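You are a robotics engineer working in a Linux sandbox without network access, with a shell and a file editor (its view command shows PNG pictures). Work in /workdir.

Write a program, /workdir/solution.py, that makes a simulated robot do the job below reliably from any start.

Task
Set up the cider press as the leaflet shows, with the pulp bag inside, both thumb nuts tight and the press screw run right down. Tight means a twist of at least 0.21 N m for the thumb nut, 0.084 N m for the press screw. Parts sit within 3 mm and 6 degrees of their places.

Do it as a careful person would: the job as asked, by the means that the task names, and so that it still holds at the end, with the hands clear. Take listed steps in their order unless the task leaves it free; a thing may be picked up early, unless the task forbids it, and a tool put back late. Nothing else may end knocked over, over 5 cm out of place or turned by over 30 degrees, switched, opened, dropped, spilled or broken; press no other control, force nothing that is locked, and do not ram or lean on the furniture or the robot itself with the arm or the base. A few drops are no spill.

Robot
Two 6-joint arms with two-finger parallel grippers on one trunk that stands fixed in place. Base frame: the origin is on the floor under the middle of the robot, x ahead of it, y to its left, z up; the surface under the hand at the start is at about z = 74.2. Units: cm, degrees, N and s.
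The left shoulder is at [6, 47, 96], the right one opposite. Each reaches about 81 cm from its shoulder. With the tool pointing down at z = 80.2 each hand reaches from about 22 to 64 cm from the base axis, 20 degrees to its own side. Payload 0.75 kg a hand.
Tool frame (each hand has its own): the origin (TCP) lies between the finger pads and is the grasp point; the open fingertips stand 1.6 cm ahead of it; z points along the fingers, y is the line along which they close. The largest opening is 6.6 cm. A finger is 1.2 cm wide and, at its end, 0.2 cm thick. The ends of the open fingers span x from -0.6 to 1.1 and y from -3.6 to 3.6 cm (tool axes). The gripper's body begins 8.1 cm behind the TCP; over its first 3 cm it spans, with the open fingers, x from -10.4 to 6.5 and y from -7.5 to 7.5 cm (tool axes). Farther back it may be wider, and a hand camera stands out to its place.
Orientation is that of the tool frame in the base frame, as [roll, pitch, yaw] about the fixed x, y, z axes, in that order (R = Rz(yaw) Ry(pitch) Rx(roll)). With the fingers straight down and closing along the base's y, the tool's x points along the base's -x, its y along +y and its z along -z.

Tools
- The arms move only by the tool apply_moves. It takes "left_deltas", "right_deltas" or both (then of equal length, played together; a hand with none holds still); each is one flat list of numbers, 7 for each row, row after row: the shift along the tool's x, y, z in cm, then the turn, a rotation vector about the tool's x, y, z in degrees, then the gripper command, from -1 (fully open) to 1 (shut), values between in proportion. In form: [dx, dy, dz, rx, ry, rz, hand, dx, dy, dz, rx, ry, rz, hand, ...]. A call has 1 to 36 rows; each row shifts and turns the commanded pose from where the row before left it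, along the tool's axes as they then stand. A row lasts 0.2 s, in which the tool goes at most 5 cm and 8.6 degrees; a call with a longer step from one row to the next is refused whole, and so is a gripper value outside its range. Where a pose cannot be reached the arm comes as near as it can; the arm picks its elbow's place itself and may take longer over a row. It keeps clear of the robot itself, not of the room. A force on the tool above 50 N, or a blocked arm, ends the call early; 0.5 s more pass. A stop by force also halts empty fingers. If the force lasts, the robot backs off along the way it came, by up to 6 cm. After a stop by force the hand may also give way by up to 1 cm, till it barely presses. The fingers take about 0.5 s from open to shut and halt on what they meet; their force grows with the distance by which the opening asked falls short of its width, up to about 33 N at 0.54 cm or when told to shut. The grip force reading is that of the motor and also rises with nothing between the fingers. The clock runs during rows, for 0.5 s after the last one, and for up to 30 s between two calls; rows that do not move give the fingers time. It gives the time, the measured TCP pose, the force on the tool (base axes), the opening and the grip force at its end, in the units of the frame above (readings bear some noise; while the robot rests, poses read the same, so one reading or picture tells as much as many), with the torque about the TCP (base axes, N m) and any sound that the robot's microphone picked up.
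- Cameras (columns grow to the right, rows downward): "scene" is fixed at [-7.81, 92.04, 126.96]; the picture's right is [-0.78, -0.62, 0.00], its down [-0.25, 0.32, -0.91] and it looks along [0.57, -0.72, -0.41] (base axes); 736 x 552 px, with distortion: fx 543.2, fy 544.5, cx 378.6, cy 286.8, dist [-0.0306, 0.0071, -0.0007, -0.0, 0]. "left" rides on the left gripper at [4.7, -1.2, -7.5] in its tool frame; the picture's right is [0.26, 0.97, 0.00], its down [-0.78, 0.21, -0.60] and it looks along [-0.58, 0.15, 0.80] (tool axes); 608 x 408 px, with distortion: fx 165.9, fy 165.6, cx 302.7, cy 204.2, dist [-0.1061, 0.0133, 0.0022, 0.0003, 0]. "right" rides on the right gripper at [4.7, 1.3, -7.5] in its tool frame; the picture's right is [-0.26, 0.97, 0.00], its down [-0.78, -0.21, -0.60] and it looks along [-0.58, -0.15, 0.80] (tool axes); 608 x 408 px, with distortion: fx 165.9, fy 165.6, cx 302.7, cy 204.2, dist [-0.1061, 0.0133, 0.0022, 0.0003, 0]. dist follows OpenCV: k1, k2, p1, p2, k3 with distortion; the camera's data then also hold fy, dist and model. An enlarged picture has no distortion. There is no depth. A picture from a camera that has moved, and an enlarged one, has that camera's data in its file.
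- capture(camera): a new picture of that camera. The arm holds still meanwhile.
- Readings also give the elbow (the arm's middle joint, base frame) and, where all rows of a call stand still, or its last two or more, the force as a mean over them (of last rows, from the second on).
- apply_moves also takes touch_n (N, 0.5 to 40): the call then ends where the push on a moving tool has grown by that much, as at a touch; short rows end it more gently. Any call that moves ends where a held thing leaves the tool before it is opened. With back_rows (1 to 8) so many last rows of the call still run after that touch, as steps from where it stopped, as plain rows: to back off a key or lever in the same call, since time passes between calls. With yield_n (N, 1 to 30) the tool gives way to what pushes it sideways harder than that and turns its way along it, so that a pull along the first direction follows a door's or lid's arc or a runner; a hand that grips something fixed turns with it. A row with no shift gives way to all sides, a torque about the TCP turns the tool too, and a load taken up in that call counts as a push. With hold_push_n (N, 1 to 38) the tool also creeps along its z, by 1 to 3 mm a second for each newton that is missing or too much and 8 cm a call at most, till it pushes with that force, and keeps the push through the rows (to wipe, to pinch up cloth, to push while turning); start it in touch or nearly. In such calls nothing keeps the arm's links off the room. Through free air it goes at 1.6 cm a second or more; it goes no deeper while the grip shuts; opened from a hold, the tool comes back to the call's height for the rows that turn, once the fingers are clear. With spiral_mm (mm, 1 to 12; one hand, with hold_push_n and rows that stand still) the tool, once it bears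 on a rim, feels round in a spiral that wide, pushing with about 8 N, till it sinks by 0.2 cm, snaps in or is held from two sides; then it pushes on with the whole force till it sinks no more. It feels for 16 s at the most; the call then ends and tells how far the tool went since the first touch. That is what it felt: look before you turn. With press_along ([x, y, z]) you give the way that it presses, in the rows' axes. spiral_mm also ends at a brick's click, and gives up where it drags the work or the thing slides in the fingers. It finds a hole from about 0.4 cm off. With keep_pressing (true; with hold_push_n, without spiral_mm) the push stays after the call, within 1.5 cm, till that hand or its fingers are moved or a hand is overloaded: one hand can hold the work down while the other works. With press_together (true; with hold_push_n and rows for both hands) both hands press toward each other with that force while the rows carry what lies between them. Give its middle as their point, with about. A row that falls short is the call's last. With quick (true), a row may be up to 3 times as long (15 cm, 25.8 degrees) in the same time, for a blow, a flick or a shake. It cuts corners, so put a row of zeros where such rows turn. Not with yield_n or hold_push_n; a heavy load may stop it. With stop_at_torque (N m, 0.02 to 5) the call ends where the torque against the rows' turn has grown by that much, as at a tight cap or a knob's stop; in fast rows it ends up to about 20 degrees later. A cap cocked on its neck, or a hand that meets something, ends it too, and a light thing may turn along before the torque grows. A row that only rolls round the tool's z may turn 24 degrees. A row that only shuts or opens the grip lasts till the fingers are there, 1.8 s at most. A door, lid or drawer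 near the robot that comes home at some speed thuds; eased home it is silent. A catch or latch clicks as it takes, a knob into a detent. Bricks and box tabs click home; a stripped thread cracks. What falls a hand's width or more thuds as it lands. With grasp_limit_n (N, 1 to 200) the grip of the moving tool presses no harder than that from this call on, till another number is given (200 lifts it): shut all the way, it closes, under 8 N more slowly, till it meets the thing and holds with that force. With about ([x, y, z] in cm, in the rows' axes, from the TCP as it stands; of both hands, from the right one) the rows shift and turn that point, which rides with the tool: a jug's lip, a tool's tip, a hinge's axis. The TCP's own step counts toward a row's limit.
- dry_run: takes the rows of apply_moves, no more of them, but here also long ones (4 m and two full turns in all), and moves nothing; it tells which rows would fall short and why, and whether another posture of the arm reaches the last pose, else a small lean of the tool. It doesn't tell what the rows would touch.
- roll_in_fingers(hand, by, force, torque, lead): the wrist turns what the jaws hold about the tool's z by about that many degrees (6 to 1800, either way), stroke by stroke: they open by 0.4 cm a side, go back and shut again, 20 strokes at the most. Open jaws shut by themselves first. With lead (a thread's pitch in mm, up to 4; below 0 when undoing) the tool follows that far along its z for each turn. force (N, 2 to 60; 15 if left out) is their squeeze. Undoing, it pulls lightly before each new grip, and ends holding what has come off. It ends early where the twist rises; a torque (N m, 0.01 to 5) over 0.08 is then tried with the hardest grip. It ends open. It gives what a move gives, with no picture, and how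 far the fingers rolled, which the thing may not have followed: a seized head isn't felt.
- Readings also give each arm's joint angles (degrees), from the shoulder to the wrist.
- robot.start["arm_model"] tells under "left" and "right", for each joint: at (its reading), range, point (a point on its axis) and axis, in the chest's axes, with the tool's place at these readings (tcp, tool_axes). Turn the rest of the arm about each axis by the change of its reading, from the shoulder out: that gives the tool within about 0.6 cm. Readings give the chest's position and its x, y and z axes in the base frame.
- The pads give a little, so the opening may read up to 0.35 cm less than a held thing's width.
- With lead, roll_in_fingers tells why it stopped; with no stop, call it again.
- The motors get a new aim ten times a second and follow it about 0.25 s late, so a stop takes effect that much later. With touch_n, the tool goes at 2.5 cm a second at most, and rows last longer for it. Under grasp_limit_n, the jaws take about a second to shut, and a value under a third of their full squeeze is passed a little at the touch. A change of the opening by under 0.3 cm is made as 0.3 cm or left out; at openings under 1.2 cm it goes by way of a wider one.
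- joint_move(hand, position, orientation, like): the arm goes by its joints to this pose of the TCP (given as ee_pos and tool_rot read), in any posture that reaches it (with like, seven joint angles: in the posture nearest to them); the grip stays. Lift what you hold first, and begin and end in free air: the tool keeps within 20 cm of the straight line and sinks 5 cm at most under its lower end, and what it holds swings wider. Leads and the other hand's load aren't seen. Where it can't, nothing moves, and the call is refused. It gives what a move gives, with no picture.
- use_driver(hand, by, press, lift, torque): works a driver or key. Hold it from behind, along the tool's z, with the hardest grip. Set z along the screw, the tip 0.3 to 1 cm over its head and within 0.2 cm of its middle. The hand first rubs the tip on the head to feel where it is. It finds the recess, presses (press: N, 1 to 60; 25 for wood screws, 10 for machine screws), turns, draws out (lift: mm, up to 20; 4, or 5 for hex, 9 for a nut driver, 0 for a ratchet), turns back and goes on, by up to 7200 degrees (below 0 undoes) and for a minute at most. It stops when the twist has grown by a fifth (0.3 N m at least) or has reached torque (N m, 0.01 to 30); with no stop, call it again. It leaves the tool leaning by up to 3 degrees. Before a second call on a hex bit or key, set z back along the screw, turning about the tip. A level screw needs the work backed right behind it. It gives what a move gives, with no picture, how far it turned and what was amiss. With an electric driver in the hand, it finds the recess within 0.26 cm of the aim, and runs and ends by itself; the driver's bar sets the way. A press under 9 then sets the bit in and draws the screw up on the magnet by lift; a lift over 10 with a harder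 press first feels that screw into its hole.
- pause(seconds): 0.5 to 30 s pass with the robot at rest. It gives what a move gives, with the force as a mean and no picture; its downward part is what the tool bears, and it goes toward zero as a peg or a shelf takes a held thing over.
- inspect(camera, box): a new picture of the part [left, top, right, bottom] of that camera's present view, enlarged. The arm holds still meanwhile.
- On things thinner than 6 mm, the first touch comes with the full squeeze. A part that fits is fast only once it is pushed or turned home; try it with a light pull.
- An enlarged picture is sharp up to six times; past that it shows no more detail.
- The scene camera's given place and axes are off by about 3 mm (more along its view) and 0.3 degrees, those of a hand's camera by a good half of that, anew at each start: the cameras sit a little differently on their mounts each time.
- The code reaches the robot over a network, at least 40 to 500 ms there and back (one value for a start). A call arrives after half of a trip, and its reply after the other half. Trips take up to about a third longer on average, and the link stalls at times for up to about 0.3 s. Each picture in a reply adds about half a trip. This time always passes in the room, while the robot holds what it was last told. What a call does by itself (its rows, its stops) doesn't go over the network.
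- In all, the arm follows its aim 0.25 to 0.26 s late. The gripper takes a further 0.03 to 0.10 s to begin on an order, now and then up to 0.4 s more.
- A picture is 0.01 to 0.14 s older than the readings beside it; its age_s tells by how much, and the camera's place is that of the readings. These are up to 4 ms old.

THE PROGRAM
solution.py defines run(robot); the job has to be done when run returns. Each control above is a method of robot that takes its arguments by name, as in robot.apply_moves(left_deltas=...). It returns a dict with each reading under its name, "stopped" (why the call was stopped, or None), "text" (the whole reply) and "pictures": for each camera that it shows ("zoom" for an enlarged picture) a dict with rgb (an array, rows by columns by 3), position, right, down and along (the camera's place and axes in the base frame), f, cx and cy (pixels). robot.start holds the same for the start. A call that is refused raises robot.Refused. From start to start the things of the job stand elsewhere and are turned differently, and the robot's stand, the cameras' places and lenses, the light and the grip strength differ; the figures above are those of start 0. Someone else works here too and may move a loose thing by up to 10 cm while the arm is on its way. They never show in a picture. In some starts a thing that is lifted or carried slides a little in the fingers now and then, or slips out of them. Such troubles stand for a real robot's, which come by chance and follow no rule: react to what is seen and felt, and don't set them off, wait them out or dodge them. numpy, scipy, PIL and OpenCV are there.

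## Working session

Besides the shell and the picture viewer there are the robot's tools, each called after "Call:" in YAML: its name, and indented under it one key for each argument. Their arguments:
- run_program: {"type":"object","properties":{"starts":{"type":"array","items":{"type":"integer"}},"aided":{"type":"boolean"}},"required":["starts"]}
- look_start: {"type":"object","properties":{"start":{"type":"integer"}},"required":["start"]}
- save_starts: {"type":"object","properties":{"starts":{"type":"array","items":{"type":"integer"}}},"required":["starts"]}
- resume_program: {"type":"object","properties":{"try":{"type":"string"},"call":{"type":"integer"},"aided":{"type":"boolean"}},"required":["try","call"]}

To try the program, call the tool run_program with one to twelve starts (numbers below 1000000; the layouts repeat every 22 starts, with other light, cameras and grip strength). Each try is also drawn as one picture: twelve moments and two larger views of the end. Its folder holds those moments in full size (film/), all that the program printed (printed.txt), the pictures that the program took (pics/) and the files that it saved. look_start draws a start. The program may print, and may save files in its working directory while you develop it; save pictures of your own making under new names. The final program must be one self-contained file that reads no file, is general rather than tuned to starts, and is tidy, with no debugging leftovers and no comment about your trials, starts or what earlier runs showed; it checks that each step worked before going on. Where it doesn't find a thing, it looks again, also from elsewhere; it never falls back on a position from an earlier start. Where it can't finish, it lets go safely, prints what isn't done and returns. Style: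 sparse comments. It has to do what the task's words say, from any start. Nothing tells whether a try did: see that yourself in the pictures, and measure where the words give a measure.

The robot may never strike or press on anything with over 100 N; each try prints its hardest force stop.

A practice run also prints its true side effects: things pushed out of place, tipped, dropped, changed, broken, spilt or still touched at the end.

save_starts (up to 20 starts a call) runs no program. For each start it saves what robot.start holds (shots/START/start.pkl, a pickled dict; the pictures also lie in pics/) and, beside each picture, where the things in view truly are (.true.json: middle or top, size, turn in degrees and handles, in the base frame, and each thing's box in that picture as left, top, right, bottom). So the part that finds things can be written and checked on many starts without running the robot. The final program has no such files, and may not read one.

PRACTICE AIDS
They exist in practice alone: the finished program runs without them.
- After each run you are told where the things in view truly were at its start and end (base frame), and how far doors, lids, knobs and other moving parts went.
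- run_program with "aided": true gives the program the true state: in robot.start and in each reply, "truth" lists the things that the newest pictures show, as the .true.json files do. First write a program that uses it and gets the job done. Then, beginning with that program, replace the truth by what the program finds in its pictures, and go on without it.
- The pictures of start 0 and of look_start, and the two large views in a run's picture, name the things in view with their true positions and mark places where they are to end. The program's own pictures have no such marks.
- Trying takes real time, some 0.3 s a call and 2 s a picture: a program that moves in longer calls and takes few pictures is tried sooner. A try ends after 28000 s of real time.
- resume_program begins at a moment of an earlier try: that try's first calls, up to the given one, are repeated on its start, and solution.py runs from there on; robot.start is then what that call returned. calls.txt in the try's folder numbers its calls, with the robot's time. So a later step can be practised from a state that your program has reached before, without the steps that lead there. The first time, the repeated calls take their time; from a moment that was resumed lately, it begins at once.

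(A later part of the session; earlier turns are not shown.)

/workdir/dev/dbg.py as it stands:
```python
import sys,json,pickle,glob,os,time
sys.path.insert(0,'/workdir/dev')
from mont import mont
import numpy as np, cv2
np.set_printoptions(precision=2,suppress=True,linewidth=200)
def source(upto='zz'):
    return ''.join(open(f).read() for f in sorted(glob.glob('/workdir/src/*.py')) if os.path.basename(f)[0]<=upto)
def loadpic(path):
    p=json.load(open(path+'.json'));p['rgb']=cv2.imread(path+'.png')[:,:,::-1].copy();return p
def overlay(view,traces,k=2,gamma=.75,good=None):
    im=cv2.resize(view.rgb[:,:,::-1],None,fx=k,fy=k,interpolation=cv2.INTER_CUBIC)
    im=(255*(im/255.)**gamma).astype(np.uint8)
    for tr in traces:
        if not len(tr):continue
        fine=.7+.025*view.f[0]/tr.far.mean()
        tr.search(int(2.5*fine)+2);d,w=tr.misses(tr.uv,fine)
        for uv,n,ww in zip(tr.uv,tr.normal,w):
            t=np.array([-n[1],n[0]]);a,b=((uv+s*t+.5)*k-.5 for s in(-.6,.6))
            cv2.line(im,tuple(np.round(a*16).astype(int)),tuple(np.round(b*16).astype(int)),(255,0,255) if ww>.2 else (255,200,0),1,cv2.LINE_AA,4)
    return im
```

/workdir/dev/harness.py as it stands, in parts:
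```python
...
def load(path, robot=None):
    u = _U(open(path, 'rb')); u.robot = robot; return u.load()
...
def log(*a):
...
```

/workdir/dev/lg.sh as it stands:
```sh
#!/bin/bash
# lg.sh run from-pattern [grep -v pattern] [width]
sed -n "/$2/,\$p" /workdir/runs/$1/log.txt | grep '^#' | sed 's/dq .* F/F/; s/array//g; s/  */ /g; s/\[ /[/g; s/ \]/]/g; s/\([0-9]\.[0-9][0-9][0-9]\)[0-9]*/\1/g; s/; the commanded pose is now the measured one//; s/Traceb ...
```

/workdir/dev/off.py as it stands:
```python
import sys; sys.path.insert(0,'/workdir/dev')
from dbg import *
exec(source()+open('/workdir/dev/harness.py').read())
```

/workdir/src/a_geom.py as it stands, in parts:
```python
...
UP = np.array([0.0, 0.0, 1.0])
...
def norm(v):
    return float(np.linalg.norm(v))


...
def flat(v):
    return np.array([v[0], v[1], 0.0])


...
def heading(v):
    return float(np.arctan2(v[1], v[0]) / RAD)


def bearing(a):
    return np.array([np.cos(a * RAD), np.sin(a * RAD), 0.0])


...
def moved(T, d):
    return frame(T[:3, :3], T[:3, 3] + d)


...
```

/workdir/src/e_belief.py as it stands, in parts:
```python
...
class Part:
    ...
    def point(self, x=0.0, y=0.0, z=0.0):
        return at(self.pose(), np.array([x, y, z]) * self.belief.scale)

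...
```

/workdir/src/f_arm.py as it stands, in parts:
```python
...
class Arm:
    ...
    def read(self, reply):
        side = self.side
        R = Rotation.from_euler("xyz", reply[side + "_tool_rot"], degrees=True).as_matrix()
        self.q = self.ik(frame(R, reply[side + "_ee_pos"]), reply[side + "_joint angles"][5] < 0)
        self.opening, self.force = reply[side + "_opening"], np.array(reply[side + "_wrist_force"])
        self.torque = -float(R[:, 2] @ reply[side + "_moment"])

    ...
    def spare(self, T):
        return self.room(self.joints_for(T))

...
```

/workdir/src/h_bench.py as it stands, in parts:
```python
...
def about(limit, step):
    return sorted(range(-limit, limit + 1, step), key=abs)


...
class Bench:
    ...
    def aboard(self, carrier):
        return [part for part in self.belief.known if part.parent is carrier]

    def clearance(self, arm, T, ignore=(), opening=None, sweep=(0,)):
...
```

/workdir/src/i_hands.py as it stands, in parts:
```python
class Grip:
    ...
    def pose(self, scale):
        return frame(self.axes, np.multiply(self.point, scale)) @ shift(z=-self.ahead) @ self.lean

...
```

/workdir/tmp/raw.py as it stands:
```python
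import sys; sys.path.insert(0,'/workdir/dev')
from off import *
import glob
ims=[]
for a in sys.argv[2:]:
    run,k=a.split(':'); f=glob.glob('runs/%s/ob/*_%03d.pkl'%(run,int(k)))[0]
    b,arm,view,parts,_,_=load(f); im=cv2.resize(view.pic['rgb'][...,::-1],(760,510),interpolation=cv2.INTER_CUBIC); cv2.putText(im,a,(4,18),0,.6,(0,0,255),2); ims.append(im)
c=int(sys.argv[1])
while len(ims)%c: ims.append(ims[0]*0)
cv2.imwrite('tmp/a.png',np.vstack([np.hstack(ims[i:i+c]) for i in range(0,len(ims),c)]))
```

View /workdir/tmp/a.png

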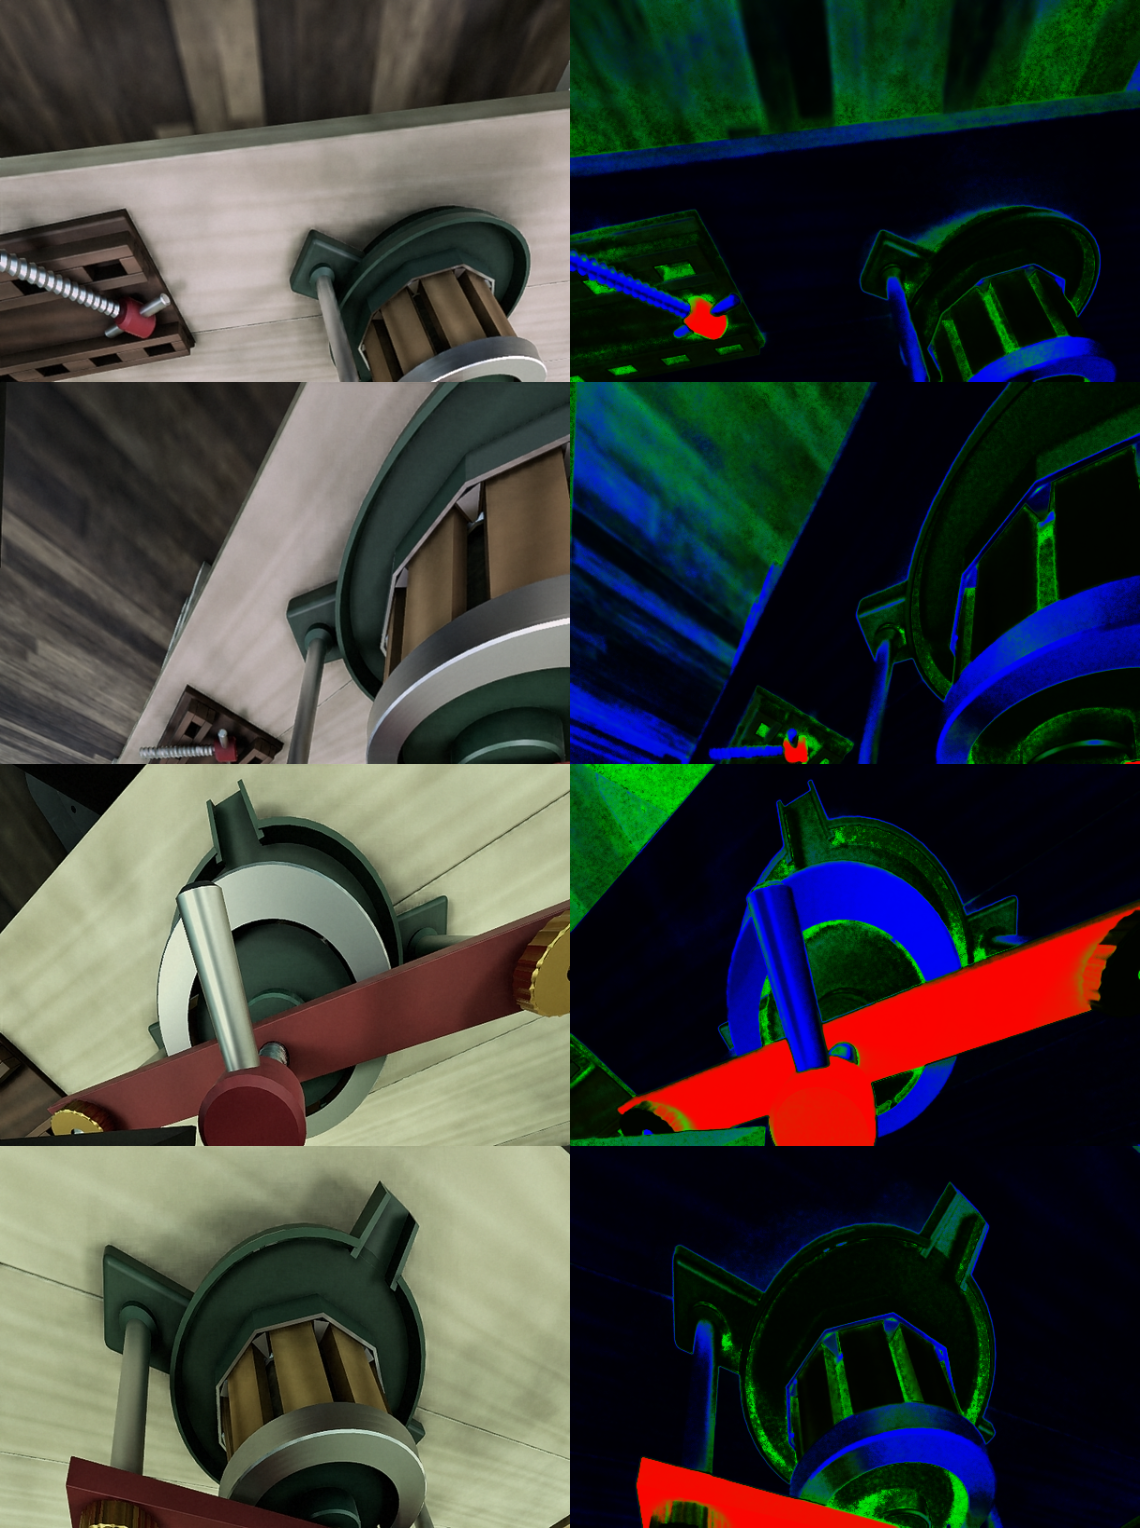

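```bash
cd /workdir && dev/lg.sh 023_start4 'STAGE s9' 'close_in\|  ob ' 330 | head -24; dev/lg.sh 023_start4 '^#4[2-9][0-9] ' 'close_in\| mv ' 165 | grep -B32 -A8 "does not go in" | cut -c1-165 | sed 's/ base .*//' | head -48
```

```text
#710 t1071 STAGE s9 True cpu 69
#710 t1071 fetch hoop left -0.624 False
#711 t1075 mv r 12 [51.34 -19.92 112.97] err [0.04 -0.13 0.05] F [1. -1. -1.] 
#713 t1080 mv r 16 [25.84 -35.16 108.7] err [-0.15 -0.16 -0.03] F [-0. 1. -1.] 
#713 t1080 mv r 28 [25.84 -35.16 108.7] err [-0.15 -0.16 -0.03] F [-0. 1. -1.] 
#714 t1087 mv l 28 [46.82 40. 82.14] err [-0.02 -0.17 -0.11] F [0. -0. 1.] 
#715 t1087 ob 219 l f260 hoop 0.97 [0.06 -0. -0.03 0.19 0.23 0.] TE[0.32 -0.63 -0.33] tilt 0/0
#716 t1088 mv l 4 [46.86 39.87 79.97] err [-0.08 -0.27 -0.08] F [0. -0. 2.] 
#717 t1090 mv l 3 [46.97 39.97 79.51] err [0.03 -0.17 0.07] F [-2. -0. 1.] 
#718 t1090 ob 220 l f225 hoop 0.99 [0. -0.03 0.01 0.03 -0.05 0.02] TE[0.32 -0.66 -0.32] tilt 0/0
#719 t1092 mv l 4 [46.89 40.08 77.8] err [-0.04 -0.03 -0.05] F [1. -0. 1.] 
#720 t1093 mv l 3 [46.89 40.11 77.25] err [-0.04 -0. 0.] F [-0. 1. 1.] 
#721 t1094 grip hoop 1.69 1.732
#722 t1096 mv l 6 [46.65 40.24 80.25] err [-0.27 0.1 -0.49] F [0. -0. -5.] 
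#723 t1102 mv l 25 [37.7 17.72 94.18] err [-0.02 0.18 -0.08] F [0. -1. -2.] 
#724 t1102 ob 221 l f213 hoop 0.69 [-0.07 -0.12 0.22 -1.84 -3.35 -0.6] TE[0.11 -0.66 -0.18] tilt 1/5 base 0.79 [0.11 0.05 -0.01 0. 0.02 -0.37] TE[0.12 -0.5 -0.23] tilt 0/0
#725 t1102 ob 222 l f190 hoop 0.77 [-0.07 -0.16 0.21 -1.91 -3.74 -1.27] TE[0.11 -0.7 -0.19] tilt 1/5 base 0.78 [0.1 0.04 -0.01 0.01 0.02 -0.37] TE[0.12 -0.51 -0.23] tilt 0/0
#725 t1102 ob 223 l f190 hoop 0.42 [-0.19 -0.05 0.09 0.87 0.31 -3.93] TE[0.19 -0.34 -1.12] tilt 1/10 base 0.73 [0.11 0.03 -0. 0.02 -0. -0.31] TE[0.12 -0.52 -0.22] tilt 0/0
#725 t1102 ob 224 l f190 hoop 0.67 [0.04 0. -0.12 -1.31 -4.36 0.07] TE[0.11 -0.73 0.31] tilt 1/8 base 0.75 [0.1 0.04 -0.01 0.01 0.02 -0.37] TE[0.12 -0.52 -0.23] tilt 0/0
#725 t1102 ob 225 l f190 hoop 0.77 [-0.42 0. 0.18 1.6 3.33 -0.98] TE[0.1 -0.7 -0.19] tilt 1/5 base 0.77 [0.1 0.04 -0. 0.01 0.01 -0.33] TE[0.12 -0.52 -0.23] tilt 0/0
#725 t1102 ob 226 l f190 hoop 0.48 [-0.41 -0.03 0.32 3.6 1.87 -0.3] TE[0.27 -0.5 -0.85] tilt 1/13 base 0.73 [0.1 0.04 -0.01 0.01 0.01 -0.36] TE[0.12 -0.51 -0.23] tilt 0/0
#725 t1102 ob 227 l f190 hoop 0.70 [-0.21 0.13 -0.16 1.96 1.1 1.85] TE[0.12 -0.73 0.29] tilt 1/9 base 0.75 [0.1 0.04 -0.01 0.01 0.02 -0.37] TE[0.12 -0.52 -0.23] tilt 0/0
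#725 t1102 ob 228 l f190 hoop 0.81 [0.13 -0.06 -0.1 -1.4 -3.88 3.21] TE[0.08 -0.5 -0.49] tilt 1/4 base 0.77 [0.1 0.03 0. 0.01 0. -0.34] TE[0.12 -0.52 -0.22] tilt 0/0
#725 t1102 ob 229 l f190 hoop 0.45 [0.05 -0.25 0.17 -1.17 -5.37 -4.86] TE[0.05 -0.39 -1.01] tilt 1/11 base 0.73 [0.11 0.03 -0. 0.01 0. -0.31] TE[0.12 -0.52 -0.23] tilt 0/0
#465 t722 ob 153 l f276 stave 0.64 [1.32 0.34 0.25 1.96 -4.1 0.48] TE[-1.25 -1.77 0.58] tilt 1/20
#465 t722 ob 154 l f276 stave 0.57 [0.41 -1.26 1.31 -3.44 -1.73 -3.3] TE[3.19 0.38 2.59] tilt 1/32
#465 t722 ob 155 l f276 stave 0.22 [0. 0. -0. 0. 0. -0.] TE[-2.89 -2.37 0.49] tilt 1/32
#465 t722 ob 156 l f276 stave 0.45 [-1.4 0.03 0.26 -0.72 8.81 2.02] TE[3.04 1.51 2.6] tilt 1/33
#465 t722 ob 157 l f276 stave 0.36 [0. 0. -0. 0. -0. -0.] TE[-3.57 -2.78 0.94] tilt 1/40
#465 t722 slid stave 0.507 0.670 [-0.04 0.32 -0.45 -2.13 -1.47 -0.88]
#468 t728 ob 158 l f398 stave 0.69 [0.01 0.01 -0. 0.01 0.06 -0.17] TE[-0.16 -0.55 0.29] tilt 1/0
#471 t732 lower stave 1 2.390 2.247 [0.03 0.25 0.01 0.57 0.96 -0.12] [-4.6 1.4 17.7]
#473 t734 ob 159 l f393 stave 0.64 [0.03 -0.18 -0.03 -0.9 0.06 -0.51] TE[-0.13 -0.54 0.26] tilt 2/1
#476 t737 ob 160 l f391 stave 0.69 [0.01 -0.01 0.01 -0.01 -0.14 0.23] TE[-0.09 -0.57 0.26] tilt 1/0
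#481 t744 lower stave 2 2.345 2.247 [-0.34 0.43 0.01 1.07 1.03 0.13] [-2.3 -1.1 17.6]
#483 t746 ob 161 l f390 stave 0.73 [-0.18 -0.2 0.05 -0.91 0.63 0.33] TE[-0.15 -0.54 0.3] tilt 2/1
#486 t748 ob 162 l f377 stave 0.75 [-0.01 -0.03 0. -0.22 0.04 -0.04] TE[-0.2 -0.55 0.28] tilt 1/0
#494 t758 lower stave 3 2.736 2.247 [-0.25 0.35 0.01 1.14 1.22 0.81] [-3.3 1.3 21.3]
#496 t760 ob 163 l f376 stave 0.67 [0.01 0.03 -0.02 -0.03 0.12 0.27] TE[-0.15 -0.51 0.2] tilt 1/0
#499 t763 ob 164 l f386 stave 0.70 [0. -0. -0.09 -0.28 0.26 0.2] TE[-0.17 -0.5 0.12] tilt 1/0
#502 t768 lower stave 4 2.285 2.247 [0.03 0.26 0.01 0.78 1.1 -0.09] [-1.8 0. 17.]
#504 t769 ob 165 l f382 stave 0.69 [-0.02 0.02 -0.08 -0.19 0.43 -0.1] TE[-0.1 -0.49 0.01] tilt 0/0
#507 t772 ob 166 l f385 stave 0.70 [0.04 -0.01 -0.08 -0.24 0.14 -0.48] TE[-0.06 -0.48 -0.03] tilt 1/0
#510 t777 lower stave 5 2.408 2.247 [-0.1 0.51 0.01 0.72 0.92 0.91] [-2.9 0.5 18.3]
#512 t778 ob 167 l f386 stave 0.73 [-0.06 0.12 -0.03 0.44 0.47 -0.63] TE[-0.02 -0.47 -0.07] tilt 1/0
#515 t781 ob 168 l f381 stave 0.71 [0.04 -0.01 -0.01 -0.03 -0.08 -0.5] TE[0.04 -0.48 -0.11] tilt 1/0
#518 t785 lower stave 6 2.366 2.247 [-0.41 0.38 0.01 0.43 0.98 0.58] [-2.3 1.8 19.8]
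#520 t787 ob 169 l f379 stave 0.72 [-0.04 0. 0.01 -0.02 0.25 -0.12] TE[0.02 -0.47 -0.15] tilt 1/0
#523 t790 ob 170 l f375 stave 0.77 [0.01 -0.01 -0.01 -0.09 -0.01 0.26] TE[-0.02 -0.38 -0.14] tilt 1/0
#526 t794 lower stave 7 2.271 2.247 [-0.27 0.12 0.01 0.49 1.03 0.86] [-1.9 0.9 17.6]
#528 t796 ob 171 l f377 stave 0.74 [0.03 0.05 0.01 0.22 -0.15 -0.07] TE[0.05 -0.45 -0.17] tilt 1/0
#531 t799 ob 172 l f383 stave 0.73 [0.02 -0.02 0.01 -0.1 -0.15 0.07] TE[0.05 -0.41 -0.1] tilt 1/0
#534 t803 lower stave 8 1.995 2.247 [0.12 -0.04 0. 0.53 0.52 0.02] [-1.9 1.2 13.4]
#536 t805 ob 173 l f384 stave 0.78 [-0.03 0.01 -0.01 -0.02 0.2 0.35] TE[0.02 -0.45 -0.18] tilt 1/0
#539 t808 ob 174 l f388 stave 0.77 [0.02 -0.01 0. 0.02 -0.06 -0.55] TE[0.03 -0.45 -0.16] tilt 1/0
#545 t815 lower stave 9 2.340 2.247 [0.02 0.42 0.01 0.27 0.71 1.02] [-2.8 3.2 17.9]
#546 t817 MISHAP Trouble('the stave does not go in') fit_stave:2053>mount:2044>lower:1671 
#552 t833 ob 175 l f398 stave 0.89 [-0.18 0.19 0.04 0.7 0.56 -3.92] TE[0.2 -0.41 -0.15] tilt 1/1
#555 t836 ob 176 l f391 stave 0.89 [-0.01 0.01 0.01 0.07 0. -0.55] TE[0.21 -0.48 -0.13] tilt 0/0
#558 t841 lower stave 0 0.088 0 [-0.12 0.12 0.01 0.38 0.3 -0.15] [-0.9 2.5 13.5]
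#558 t841 seated stave 0.088 [-0.12 0.12 0.01 0.38 0.3 -0.15] [-0.9 2.5 13.5]
#561 t844 ob 177 l f450 stave 0.93 [0.09 -0.08 0.09 0.21 0.15 0.] TE[0.2 -0.41 -0.13] tilt 0/0
#563 t846 ob 178 l f310
#563 t846 fetch stave left -0.476 False
#565 t850 ob 179 l f500 stave 0.97 [-0.04 0.02 0.04 0.02 -0.12 0.09] TE[0.22 -0.38 -0.11] tilt 0/0
```

```bash
cd /workdir && export OMP_NUM_THREADS=1 OPENBLAS_NUM_THREADS=1; dev/lg.sh 023_start4 '^#725 ' 'close_in\|  ob ' 400 | sed -n '/STAGE hoop/q;p' | grep -v " mv .*\] $" | cut -c1-400 | head -40; dev/lg.sh 023_start4 '^#4[2-9][0-9] ' 'close_in\| mv ' 165 | sed -n '/^#465/q;p' | tail -14 | sed 's/ base .*//'
```

```text
#725 t1102 ob 222 l f190 hoop 0.77 [-0.07 -0.16 0.21 -1.91 -3.74 -1.27] TE[0.11 -0.7 -0.19] tilt 1/5 base 0.78 [0.1 0.04 -0.01 0.01 0.02 -0.37] TE[0.12 -0.51 -0.23] tilt 0/0
#725 t1102 ob 223 l f190 hoop 0.42 [-0.19 -0.05 0.09 0.87 0.31 -3.93] TE[0.19 -0.34 -1.12] tilt 1/10 base 0.73 [0.11 0.03 -0. 0.02 -0. -0.31] TE[0.12 -0.52 -0.22] tilt 0/0
#725 t1102 ob 224 l f190 hoop 0.67 [0.04 0. -0.12 -1.31 -4.36 0.07] TE[0.11 -0.73 0.31] tilt 1/8 base 0.75 [0.1 0.04 -0.01 0.01 0.02 -0.37] TE[0.12 -0.52 -0.23] tilt 0/0
#725 t1102 ob 225 l f190 hoop 0.77 [-0.42 0. 0.18 1.6 3.33 -0.98] TE[0.1 -0.7 -0.19] tilt 1/5 base 0.77 [0.1 0.04 -0. 0.01 0.01 -0.33] TE[0.12 -0.52 -0.23] tilt 0/0
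#725 t1102 ob 226 l f190 hoop 0.48 [-0.41 -0.03 0.32 3.6 1.87 -0.3] TE[0.27 -0.5 -0.85] tilt 1/13 base 0.73 [0.1 0.04 -0.01 0.01 0.01 -0.36] TE[0.12 -0.51 -0.23] tilt 0/0
#725 t1102 ob 227 l f190 hoop 0.70 [-0.21 0.13 -0.16 1.96 1.1 1.85] TE[0.12 -0.73 0.29] tilt 1/9 base 0.75 [0.1 0.04 -0.01 0.01 0.02 -0.37] TE[0.12 -0.52 -0.23] tilt 0/0
#725 t1102 ob 228 l f190 hoop 0.81 [0.13 -0.06 -0.1 -1.4 -3.88 3.21] TE[0.08 -0.5 -0.49] tilt 1/4 base 0.77 [0.1 0.03 0. 0.01 0. -0.34] TE[0.12 -0.52 -0.22] tilt 0/0
#725 t1102 ob 229 l f190 hoop 0.45 [0.05 -0.25 0.17 -1.17 -5.37 -4.86] TE[0.05 -0.39 -1.01] tilt 1/11 base 0.73 [0.11 0.03 -0. 0.01 0. -0.31] TE[0.12 -0.52 -0.23] tilt 0/0
#725 t1102 ob 230 l f190 hoop 0.54 [0.1 0.09 0.05 0.03 1.59 -1.79] TE[0.11 -0.59 0.49] tilt 1/12 base 0.75 [0.1 0.03 -0.01 0.02 0.01 -0.32] TE[0.12 -0.52 -0.23] tilt 0/0
#725 t1102 ob 231 l f190 hoop 0.72 [-0.73 0.16 0.09 4.58 10.54 0.16] TE[0.12 -0.7 -0.21] tilt 1/5 base 0.77 [0.1 0.03 -0. 0.01 0. -0.33] TE[0.12 -0.52 -0.22] tilt 0/0
#725 t1102 ob 232 l f190 hoop 0.37 [-0. 0. 0. -0. -0. 0.] TE[0.91 -0.54 -1.12] tilt 1/19 base 0.68 [0.1 0.03 0. 0.01 -0.01 -0.31] TE[0.12 -0.52 -0.22] tilt 0/0
#725 t1102 ob 233 l f190 hoop 0.62 [-0.47 0.24 -0.03 4.07 5.98 1.21] TE[0.11 -0.74 0.5] tilt 1/11 base 0.74 [0.1 0.04 -0.01 0.02 0.02 -0.37] TE[0.12 -0.51 -0.23] tilt 0/0
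#725 t1102 ob 234 l f190 hoop 0.80 [0.42 -0.2 -0.13 -3.52 -10.13 5.37] TE[0.06 -0.49 -0.45] tilt 1/5 base 0.77 [0.1 0.03 0. 0.02 0. -0.35] TE[0.12 -0.52 -0.22] tilt 0/0
#725 t1102 ob 235 l f190 hoop 0.43 [0.08 -0.39 0.03 -5.17 -1.98 -0.38] TE[-0.11 -0.34 -1.08] tilt 1/13 base 0.75 [0.1 0.04 -0. 0.01 0.01 -0.36] TE[0.12 -0.51 -0.22] tilt 0/0
#725 t1102 ob 236 l f190 hoop 0.44 [0.06 -0.03 0.12 0.75 -8.47 2.19] TE[-0.27 -0.63 0.63] tilt 1/8 base 0.76 [0.1 0.04 -0.01 0.02 0.01 -0.33] TE[0.12 -0.52 -0.23] tilt 0/0
#725 t1102 ob 237 l f190 hoop 0.33 [-0. 0. 0. -0. -0. 0.] TE[0.88 -0.88 -0.24] tilt 1/25 base 0.65 [0.1 0.03 -0. 0.01 0. -0.34] TE[0.12 -0.52 -0.22] tilt 0/0
#725 t1102 ob 238 l f190 hoop 0.33 [-0. 0. -0. 0. 0. 0.] TE[1.17 -0.67 -1.01] tilt 1/26 base 0.62 [0.1 0.04 -0. 0.01 0.01 -0.36] TE[0.12 -0.52 -0.23] tilt 0/0
#725 t1102 ob 239 l f190 hoop 0.58 [-0.72 0.37 0.03 7.73 8.39 -1.26] TE[0.05 -0.73 0.66] tilt 1/14 base 0.74 [0.1 0.04 -0.01 0.02 0.01 -0.32] TE[0.12 -0.52 -0.23] tilt 0/0
#725 t1102 ob 240 l f190 hoop 0.34 [0. 0. 0. 0. 0. 0.] TE[-0.41 -0.27 -0.27] tilt 1/23 base 0.74 [0.11 0.03 0. 0.01 -0.01 -0.33] TE[0.12 -0.52 -0.22] tilt 0/0
#725 t1102 ob 241 l f190 hoop 0.35 [-0. 0. 0. 0. -0. -0.] TE[-0.42 0.08 -1.04] tilt 1/25 base 0.70 [0.11 0.03 0. 0.01 -0.01 -0.33] TE[0.12 -0.52 -0.22] tilt 0/0
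#725 t1102 ob 242 l f190 hoop 0.43 [0.59 -0.23 0.25 0.44 -1.99 1.61] TE[0.22 -0.74 0.81] tilt 1/22 base 0.73 [0.09 0.03 -0.01 0.02 0.02 -0.32] TE[0.12 -0.53 -0.23] tilt 0/0
#725 t1102 ob 243 l f190 hoop 0.31 [-0. -0. 0. 0. 0. 0.] TE[1.07 -0.97 -0.13] tilt 1/33 base 0.61 [0.1 0.04 -0. 0.01 0. -0.34] TE[0.12 -0.52 -0.22] tilt 0/0
#725 t1102 ob 244 l f190 hoop 0.28 [0. 0. 0. -0. 0. 0.] TE[1.41 -0.79 -0.88] tilt 1/34 base 0.61 [0.1 0.04 -0.01 0.01 0.02 -0.36] TE[0.12 -0.52 -0.23] tilt 0/0
#725 t1102 ob 245 l f190 hoop 0.42 [-0.87 0.45 -0.02 9.22 8.84 2.33] TE[0.04 -0.75 0.74] tilt 1/21 base 0.74 [0.1 0.04 -0.01 0.01 0.02 -0.37] TE[0.12 -0.52 -0.23] tilt 0/0
#725 t1102 ob 246 l f190 hoop 0.41 [-0.95 0.11 0.03 -0.84 2.83 -1.12] TE[-1.52 -0.07 -0.15] tilt 1/34 base 0.74 [0.11 0.03 0. 0.02 0. -0.32] TE[0.12 -0.52 -0.22] tilt 0/0
#725 t1102 ob 247 l f190 hoop 0.31 [0. -0. 0. -0. -0. -0.] TE[-0.67 0.19 -0.91] tilt 1/33 base 0.70 [0.11 0.03 0. 0.01 -0. -0.32] TE[0.12 -0.52 -0.22] tilt 0/0
#725 t1102 ob 248 l f190 hoop 0.44 [0.57 -0.32 0.3 -0.85 -4.56 0.02] TE[0.02 -0.76 0.99] tilt 1/27 base 0.73 [0.09 0.03 -0.01 0.02 0.02 -0.33] TE[0.12 -0.53 -0.23] tilt 0/0
#725 t1102 ob 249 l f190 hoop 0.26 [-0. 0. 0. 0. 0. 0.] TE[1.25 -1.06 0.02] tilt 1/41 base 0.58 [0.09 0.04 -0.01 0.01 0.02 -0.38] TE[0.12 -0.51 -0.23] tilt 0/0
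#725 t1102 ob 250 l f190 hoop 0.26 [-0. 0. 0. -0. -0. 0.] TE[1.62 -0.91 -0.71] tilt 1/42 base 0.59 [0.1 0.02 0. 0.02 -0. -0.29] TE[0.11 -0.53 -0.22] tilt 0/0
#725 t1102 ob 251 l f190 hoop 0.24 [-0. 0. 0. 0. 0. 0.] TE[0.91 -1.1 0.78] tilt 1/41 base 0.59 [0.09 0.03 -0. 0.02 0. -0.32] TE[0.11 -0.53 -0.22] tilt 0/0
#725 t1102 ob 252 l f190 hoop 0.37 [0. -0. 0. -0. -0. 0.] TE[-0.78 -0.1 -0.01] tilt 1/39 base 0.71 [0.1 0.02 0. 0.01 0. -0.31] TE[0.12 -0.53 -0.22] tilt 0/0
#725 t1102 ob 253 l f190 hoop 0.27 [-0. 0. 0. 0. 0. 0.] TE[-0.9 0.28 -0.75] tilt 1/41 base 0.69 [0.1 0.03 -0. 0.01 0. -0.34] TE[0.12 -0.52 -0.22] tilt 0/0
#725 t1102 ob 254 l f190 hoop 0.48 [0.41 -0.43 0.69 -1.66 -4.94 -0.64] TE[-0.27 -0.8 1.51] tilt 1/35 base 0.74 [0.1 0.05 -0.02 0.02 0.02 -0.36] TE[0.13 -0.51 -0.23] tilt 0/0
#725 t1102 slid hoop 0.690 0.808 [0.24 -0. 0.08 -0.18 3.97 -3.32]
#728 t1115 ob 255 l f218 hoop 0.94 [0.07 -0.11 0.15 -2.5 -3.33 -1.11] TE[0.2 -0.59 -0.3] tilt 4/4 base 0.78 [-0.01 0. -0.01 -0.01 0.05 -0.05] TE[0.13 -0.52 -0.22] tilt 0/0
#732 t1121 lower hoop 0 0.094 0.609 [-0.13 0.25 0. -0.07 -0.15 0.28] [2. 0.2 -0.4]
#732 t1121 seated hoop 0.094 [-0.13 0.25 0. -0.07 -0.15 0.28] [2. 0.2 -0.4]
#736 t1126 ob 256 l f344 hoop 0.97 [0.05 -0.36 0.17 4.51 -1.45 0.03] TE[0.16 -0.59 -0.53] tilt 4/5 base 0.87 [-0.01 0.01 0. 0.02 0.04 0.01] TE[0.14 -0.52 -0.22] tilt 0/0
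#736 t1126 check_seat hoop 1 0.969 0.874 [0.37 0.17 4.73]
#741 t1134 ! apply_moves stopped in row 7 (left hand): the force on the tool changed by as much as was asked; the commanded pose now lies on the row's line, as far along as the tool got
#456 t710 ob 135 l f274 stave 0.55 [-0.83 -0.36 -0.25 -2.12 3.07 7.52] TE[0.02 -0.42 0.45] tilt 3/4
#456 t710 ob 136 l f274 stave 0.64 [1.2 0.8 0.07 1.58 -2.85 -1.33] TE[0.11 -0.61 0.77] tilt 3/5
#456 t710 ob 137 l f274 stave 0.41 [-1.67 -0.96 0.01 -4.36 5.76 6.43] TE[0.12 -0.34 1.] tilt 3/9
#456 t710 ob 138 l f274 stave 0.64 [1.41 0.68 -0.36 0.2 -3.44 -1.37] TE[-0.34 -1.09 0.54] tilt 3/13
#456 t710 ob 139 l f274 stave 0.44 [0.75 1.64 -0.09 4.32 -0.79 1.92] TE[2.43 1.92 0.85] tilt 3/27
#456 t710 ob 140 l f274 stave 0.61 [1.49 0.52 -0.89 -2.6 0.97 4.84] TE[-0.59 -1.28 0.1] tilt 3/27
#456 t710 ob 141 l f274 stave 0.57 [1.3 1.76 1.76 6.96 -4. 2.8] TE[3.33 2.23 2.78] tilt 3/39
#456 t710 ob 142 l f274 stave 0.55 [1.13 0.35 -0.26 3.81 -5.61 1.81] TE[-2.04 -2.58 1.58] tilt 3/25
#456 t710 ob 143 l f274 stave 0.39 [0. -0. 0. 0. -0. -0.] TE[2.78 1.62 1.96] tilt 3/40
#456 t710 ob 144 l f274 stave 0.33 [0. 0. 0. 0. -0. 0.] TE[-3.11 -3.06 1.98] tilt 3/40
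#456 t710 slid stave 0.530 0.831 [0.14 0.13 0.61 -1.86 3.2 -5.18]
#459 t716 ob 145 l f397 stave 0.69 [0.05 -0.02 -0.04 -0.26 -0.18 -0.64] TE[0.05 -0.47 -0.13] tilt 1/0
#462 t720 lower stave 0 1.952 2.247 [-0.13 0.3 0. 0.53 0.62 0.06] [-2.7 0.3 15.5]
#464 t722 ob 146 l f400 stave 0.51 [0. 0.1 0.02 0.46 -0.12 0.22] TE[0.15 -0.5 -0.09] tilt 1/0
```

```bash
cd /workdir && export OMP_NUM_THREADS=1 OPENBLAS_NUM_THREADS=1; dev/lg.sh 023_start4 '^#736 ' 'close_in\| ob \| mv ' 420 | sed -n '/STAGE plate/q;p' | head -30;  dev/lg.sh 023_start4 '^#79[0-9] ' 'close_in\| ob ' 120 | head -12; python3 tmp/raw.py 2 023_start4:133 023_start4:145 023_start4:160 023_start4:174
```

```text
#736 t1126 check_seat hoop 1 0.969 0.874 [0.37 0.17 4.73]
#741 t1134 ! apply_moves stopped in row 7 (left hand): the force on the tool changed by as much as was asked; the commanded pose now lies on the row's line, as far along as the tool got
#741 t1134 tap hoop -0.556 [-0.9 0.2 5.5]
#745 t1139 check_seat hoop 1 0.975 0.887 [0.21 0.04 0.91]
#760 t1162 check_seat hoop 1 0.972 0.888 [0.21 0.02 1.23]
#776 t1185 check_seat hoop 1 0.968 0.891 [0.25 0.08 0.85]
#787 t1202 check_seat hoop 1 0.986 0.887 [0.23 0.04 1.2]
#787 t1202 STAGE hoop True cpu 85
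#787 t1202 fetch bag left -0.406 False
#795 t1213 grip bag 2.18 1.993
#797 t1218 ! apply_moves stopped in row 7 (left hand): the arm was blocked
#797 t1218 MISHAP Trouble('the left arm was stopped') mount:2044>lower:1646>travel:1247 best 0.0; start [58. 17. 87.] stave 5.3/0.9 room 30 [-37. 38. 74. 36. 48. -49.]; end [35. 12. 104.] hoop 2.3/2.3 room 34 [-59. -3. 107. 34. 46. -44.]; mid [58. 17. 87.] stave 5.3/0.9 room 30 minroom 30
#799 t1228 ! apply_moves stopped in row 4 (left hand): the arm was blocked
#799 t1228 MISHAP Trouble('the left arm was stopped') recover:2152>free_hands:2149>shift_part:1780>set_down:1674>lower:1646>travel:1247 best -0.0; start [58. 18. 88.] stave 5.0/1.0 room 32 [-20. 28. 95. -42. 40. 76.]; end [54. 22. 89.] base 3.8/3.0 room 24 [-19. 26. 98. -50. 36. 86.]; mid [58. 18. 88.] stave 4.9/1.0 room 32 minroom 24
#802 t1231 slid bag 0.307 0.601 [-1.27 0.11 1.07 -0.19 -7.74 0.98]
#806 t1236 slid bag 0.580 0.645 [-0. -0.03 -0.01 1.19 -0.26 1.48]
#809 t1243 lower bag 0 0.100 0 [-0.09 0.04 0. 0.19 0.26 -0.25] [-2. 0.7 -0.2]
#809 t1243 seated bag 0.100 [-0.09 0.04 0. 0.19 0.26 -0.25] [-2. 0.7 -0.2]
#814 t1249 fetch bag left -0.611 False
#824 t1262 grip bag 2.16 1.993
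#836 t1291 lower bag 0 11.501 12.381 [-0.01 0.03 0. 0.03 0.06 0.03] [0. -1. -6.6]
#839 t1306 seated bag 0.092 [-0.34 0.03 0.01 0.23 0.84 0.02] [-1.5 0.6 -3.6]
#842 t1309 check_seat bag 0 0.632 0.185 [0.05 0.08 0.74]
#842 t1309 STAGE bag True cpu 95
#842 t1309 fetch plate left -0.320 False
#850 t1323 grip plate 4.55 4.616
#859 t1341 lower plate 0 1.146 1.941 [0.04 0. -0. 0.29 0.12 0.2] [0.6 -0.4 -2.3]
#860 t1343 seated plate 0.173 [-0.02 -0.09 0. 0.01 0.23 -0.05] [0.5 -0.6 0.3]
#864 t1349 check_seat plate 1 0.806 0.918 [0.01 0.24 0.61]
#790 t1208 mv l 4 [58.92 16.86 89.91] err [-0.15 -0.06 -0.12] F [-0. -0. 1.] 
#791 t1209 mv l 3 [59.13 16.82 89.47] err [0.06 -0.11 0.04] F [-0. -1. 1.] 
#793 t1210 mv l 4 [59.09 16.91 87.81] err [0.03 -0.01 -0.01] F [0. -1. 2.] 
#794 t1212 mv l 3 [59.1 16.97 87.27] err [0.03 0.06 0.05] F [0. -1. 1.] 
#795 t1213 grip bag 2.18 1.993
#796 t1215 mv l 10 [58.47 17.2 87.39] err [-0.61 0.26 -3.37] F [4. -3. -11.] 
#797 t1218 ! apply_moves stopped in row 7 (left hand): the arm was blocked
#797 t1218 mv l 35 [57.79 17.63 87.79] err [23.04 5.16 -16.39] F [1. 0. -7.] stopped in row 7 (left hand): the arm was b
#797 t1218 MISHAP Trouble('the left arm was stopped') mount:2044>lower:1646>travel:1247 best 0.0; start [58. 17. 87.] st
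#799 t1228 ! apply_moves stopped in row 4 (left hand): the arm was blocked
#799 t1228 mv l 45 [52.73 20.89 87.5] err [-0.89 -0.63 -1.64] F [-1. -0. 5.] stopped in row 4 (left hand): the arm was b
#799 t1228 MISHAP Trouble('the left arm was stopped') recover:2152>free_hands:2149>shift_part:1780>set_down:1674>lower:1
```

View /workdir/tmp/a.png

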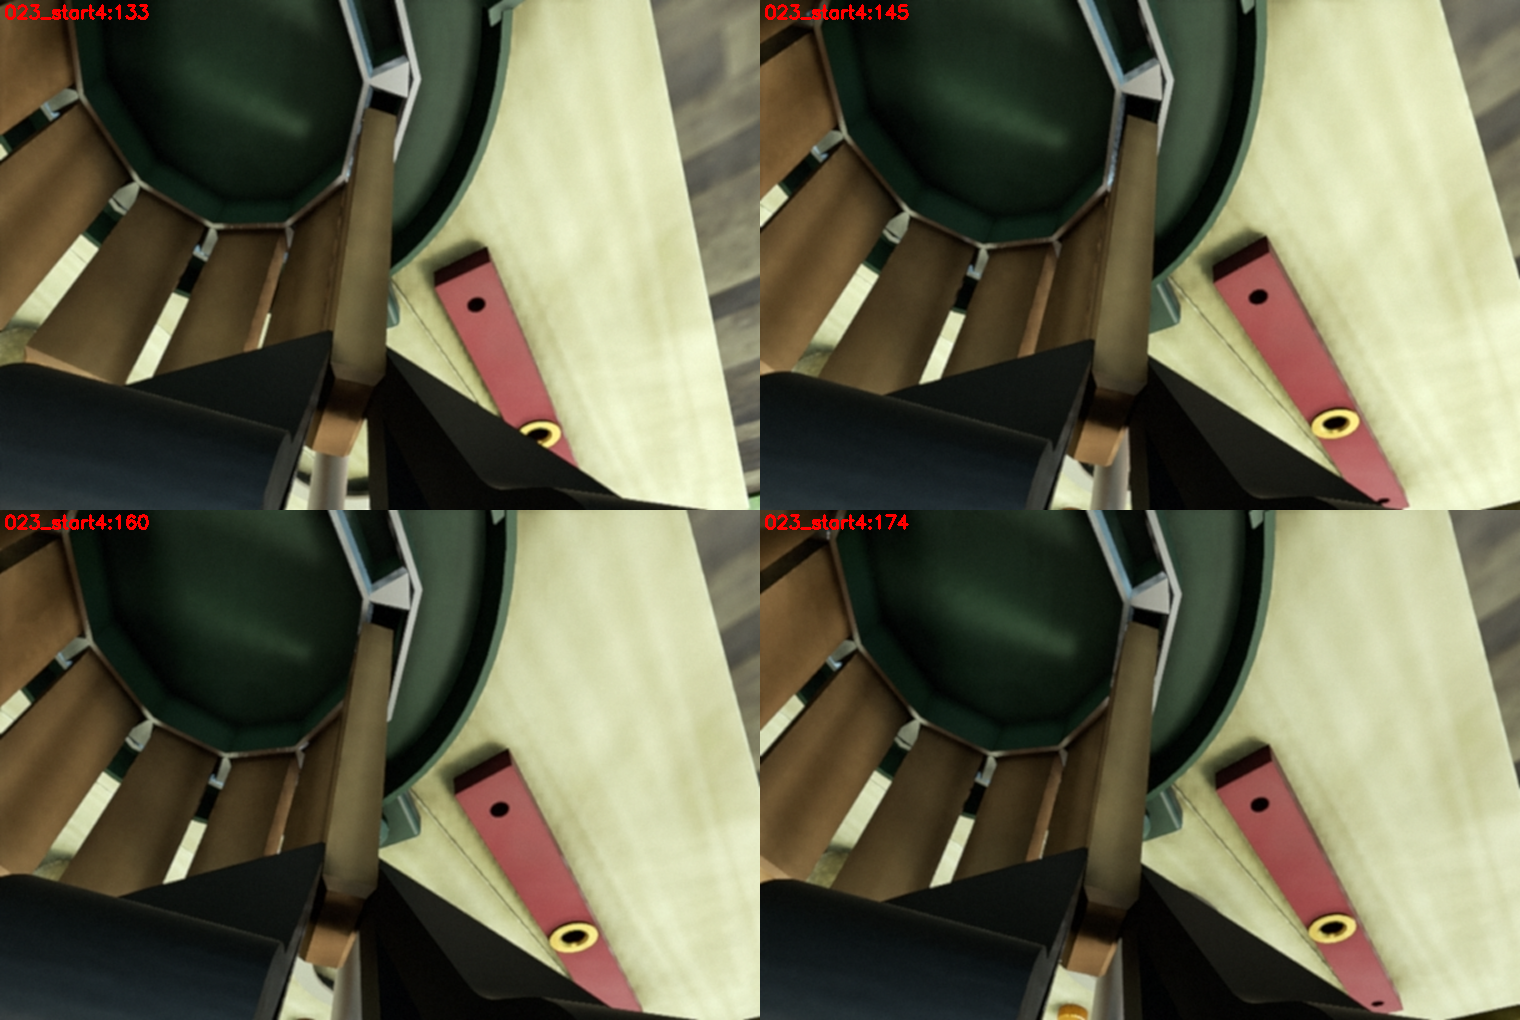

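```bash
cd /workdir && export OMP_NUM_THREADS=1 OPENBLAS_NUM_THREADS=1; cat > dev/seat.py <<'E'
import sys,re,glob,numpy as np
for d in sorted(glob.glob('/workdir/runs/%s_start*'%sys.argv[1])):
    L=open(d+'/log.txt',errors='ignore').read().split('\n'); out=[]; last=None; best=None
    for l in L:
        m=re.match(r'#(\d+) t\d+\s+ob \d+ l f\d+ (hoop|plate|bag|beam) ([\d.]+) .*?TE\[(.*?)\] tilt (\S+) base .*TE\[(.*?)\]',l)
        if m and (best is None or best[1]!=m[1] or float(m[3])>float(best[3])): best=m
        m=re.match(r'#\d+ t\d+ check_seat (hoop|plate) \d ([\d.]+) ([\d.]+) \[(.*)\]',l)
        if m and best:
            e=np.array(best[4].split(),float)-np.array(best[6].split(),float)
            out.append('%s %.2f [%s] err %.2f'%(m[1][0],float(m[2]),' '.join(m[4].split()),np.hypot(*e[:2])))
        if ' tap ' in l: out.append('tap')
    print(d.split('/')[-1],' | '.join(out))
E
python3 dev/seat.py 023; dev/lg.sh 023_start4 '^#745 ' 'close_inx' 150 | sed -n '/^#761/q;p' | sed 's/ base .*//'; cat > tmp/q4.py <<'E'
import sys; sys.path.insert(0,'/workdir/dev')
from off import *
J=load('runs/023_start4/mh_0797.pkl'); arm=J.left
T, home = moved(arm.pose(), 0.4 * UP), flat(arm.shoulder - arm.pose()[:3, 3])
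print(norm(home),J.back,[(p.name,p.point().round(0)) for p in J.aboard(None)])
for a in about(60,30):
    print(a,[(round(arm.spare(moved(T, d))),round(J.clearance(arm, T, sweep=np.linspace(0, d, 6)[1:]),1)) for d in [k * bearing(heading(home) + a) for k in (3,6,9,12)]])
E
python3 tmp/q4.py
```

```text
023_start0 h 0.96 [0.13 0.02 0.91] err 0.08 | p 0.68 [0.1 0.14 1.26] err 0.08
023_start1 h 0.94 [0.38 0.68 3.42] err 0.13 | tap | h 0.97 [0.27 0.01 1.02] err 0.16 | h 0.96 [0.24 0.01 1.06] err 0.09 | h 0.96 [0.25 0.02 1.33] err 0.11 | h 0.97 [0.23 0.02 0.9] err 0.11 | p 0.82 [0.01 0.33 0.53] err 0.14
023_start10 h 0.99 [0.18 0.03 0.95] err 0.12 | h 0.99 [0.2 0.05 0.9] err 0.08 | h 0.97 [0.07 0.05 0.56] err 0.10 | p 0.88 [0.07 0.23 0.34] err 0.08
023_start33 h 0.97 [0.39 0.79 3.46] err 0.11 | tap | h 0.94 [0.39 0.09 2.12] err 0.17 | h 0.94 [0.35 0.1 2.61] err 0.17 | tap | h 0.98 [0.33 0.05 1.76] err 0.18 | h 0.99 [0.25 0.04 1.54] err 0.14 | p 0.88 [0.13 0.19 0.76] err 0.02
023_start4 h 0.97 [0.37 0.17 4.73] err 0.07 | tap | h 0.98 [0.21 0.04 0.91] err 0.12 | h 0.97 [0.21 0.02 1.23] err 0.08 | h 0.97 [0.25 0.08 0.85] err 0.11 | h 0.99 [0.23 0.04 1.2] err 0.12 | p 0.81 [0.01 0.24 0.61] err 0.00
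023_start6 h 0.97 [0.09 0.05 1.93] err 0.16 | p 0.83 [0.03 0.07 1.12] err 0.07
023_start7 
023_start8 h 0.97 [0.51 0.75 4.62] err 0.12 | tap | h 0.94 [0.43 0.23 2.65] err 0.13 | tap | h 0.99 [0.34 0.03 1.47] err 0.06 | h 0.97 [0.15 0.02 0.42] err 0.09 | p 0.84 [0.07 0.07 0.94] err 0.09
#745 t1139 ob 257 l f344 hoop 0.98 [0.21 -0.07 0.05 0.85 0.37 -0.04] TE[0.14 -0.64 -0.25] tilt 1/1
#745 t1139 check_seat hoop 1 0.975 0.887 [0.21 0.04 0.91]
#746 t1143 mv l 12 [40.88 10.02 94.62] err [0.15 0.09 0.06] F [-2. 4. 0.] 
#747 t1143 ob 258 l f248 hoop 0.72 [-0.09 -0.04 0.24 0.29 0.39 -0.23] TE[0.06 -0.69 -0.01] tilt 1/1
#748 t1145 mv l 4 [40.73 9.79 93.27] err [0. -0.06 -0.07] F [0. -1. 1.] 
#749 t1146 mv l 3 [40.68 9.74 92.67] err [-0.05 -0.11 -0.07] F [0. -1. 1.] 
#749 t1146 close_in [0.05 0.11 0.07] [-0.01 0.08 0.19]
#750 t1147 mv l 4 [40.65 9.81 91.02] err [-0.08 -0.03 -0.13] F [-0. 0. 1.] 
#751 t1148 mv l 3 [40.72 9.93 90.51] err [-0. 0.09 -0.04] F [0. -0. 1.] 
#751 t1148 close_in [0.01 -0.09 0.04] [-0.31 -0.2 0.07]
#752 t1150 mv l 2 [40.74 9.91 90.3] err [0.01 0.06 -0.25] F [2. -4. -1.] 
#752 t1150 close_in [-0.01 -0.06 0.25] [0.23 -0.05 -0.15]
#753 t1151 mv l 2 [40.8 9.82 90.83] err [0.07 -0.02 0.28] F [-0. -0. -1.] 
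#753 t1151 close_in [-0.07 0.02 -0.28] [0.19 -0.14 -0.11]
#754 t1152 mv l 2 [40.8 9.87 90.55] err [0.07 0.03 0.] F [2. -3. -0.] 
#754 t1152 close_in [-0.07 -0.03 -0.] [0.23 -0.06 -0.23]
#755 t1153 mv l 2 [40.67 9.83 90.53] err [-0.06 -0.01 -0.02] F [2. -3. -1.] 
#755 t1153 close_in [0.06 0.01 0.02] [-0.16 0.05 -0.03]
#758 t1159 mv l 6 [40.57 9.62 94.63] err [-0.16 -0.16 -0.11] F [-0. 0. -1.] 
#759 t1162 mv l 12 [36.62 12.28 106.83] err [-0.27 0. -0.07] F [2. -3. 1.] 
#760 t1162 ob 259 l f344 hoop 0.97 [0.19 0.06 0. 0.89 1. 0.1] TE[0.16 -0.65 -0.29] tilt 1/1
#760 t1162 check_seat hoop 1 0.972 0.888 [0.21 0.02 1.23]
59.55466347757521 66.1899558980541 [('base', array([35., 12., 75.])), ('rack', array([ 31., -38.,  75.])), ('plate', array([53., 49., 75.])), ('beam', array([34., 39., 75.])), ('nut', array([42., 46., 75.])), ('nut', array([60., 39., 75.])), ('screw', array([ 46., -20.,  76.])), ('holder', array([ 51., -29.,  75.]))]
0 [(33, np.float64(1.4)), (30, np.float64(1.4)), (28, np.float64(0.7)), (26, np.float64(0.2))]
-30 [(32, np.float64(1.4)), (29, np.float64(1.4)), (25, np.float64(1.4)), (22, np.float64(1.4))]
30 [(35, np.float64(1.4)), (34, np.float64(1.4)), (33, np.float64(0.2)), (33, np.float64(-0.6))]
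-60 [(33, np.float64(1.4)), (29, np.float64(1.4)), (26, np.float64(1.4)), (23, np.float64(1.4))]
60 [(34, np.float64(1.4)), (36, np.float64(1.4)), (37, np.float64(0.0)), (38, np.float64(-0.8))]
```

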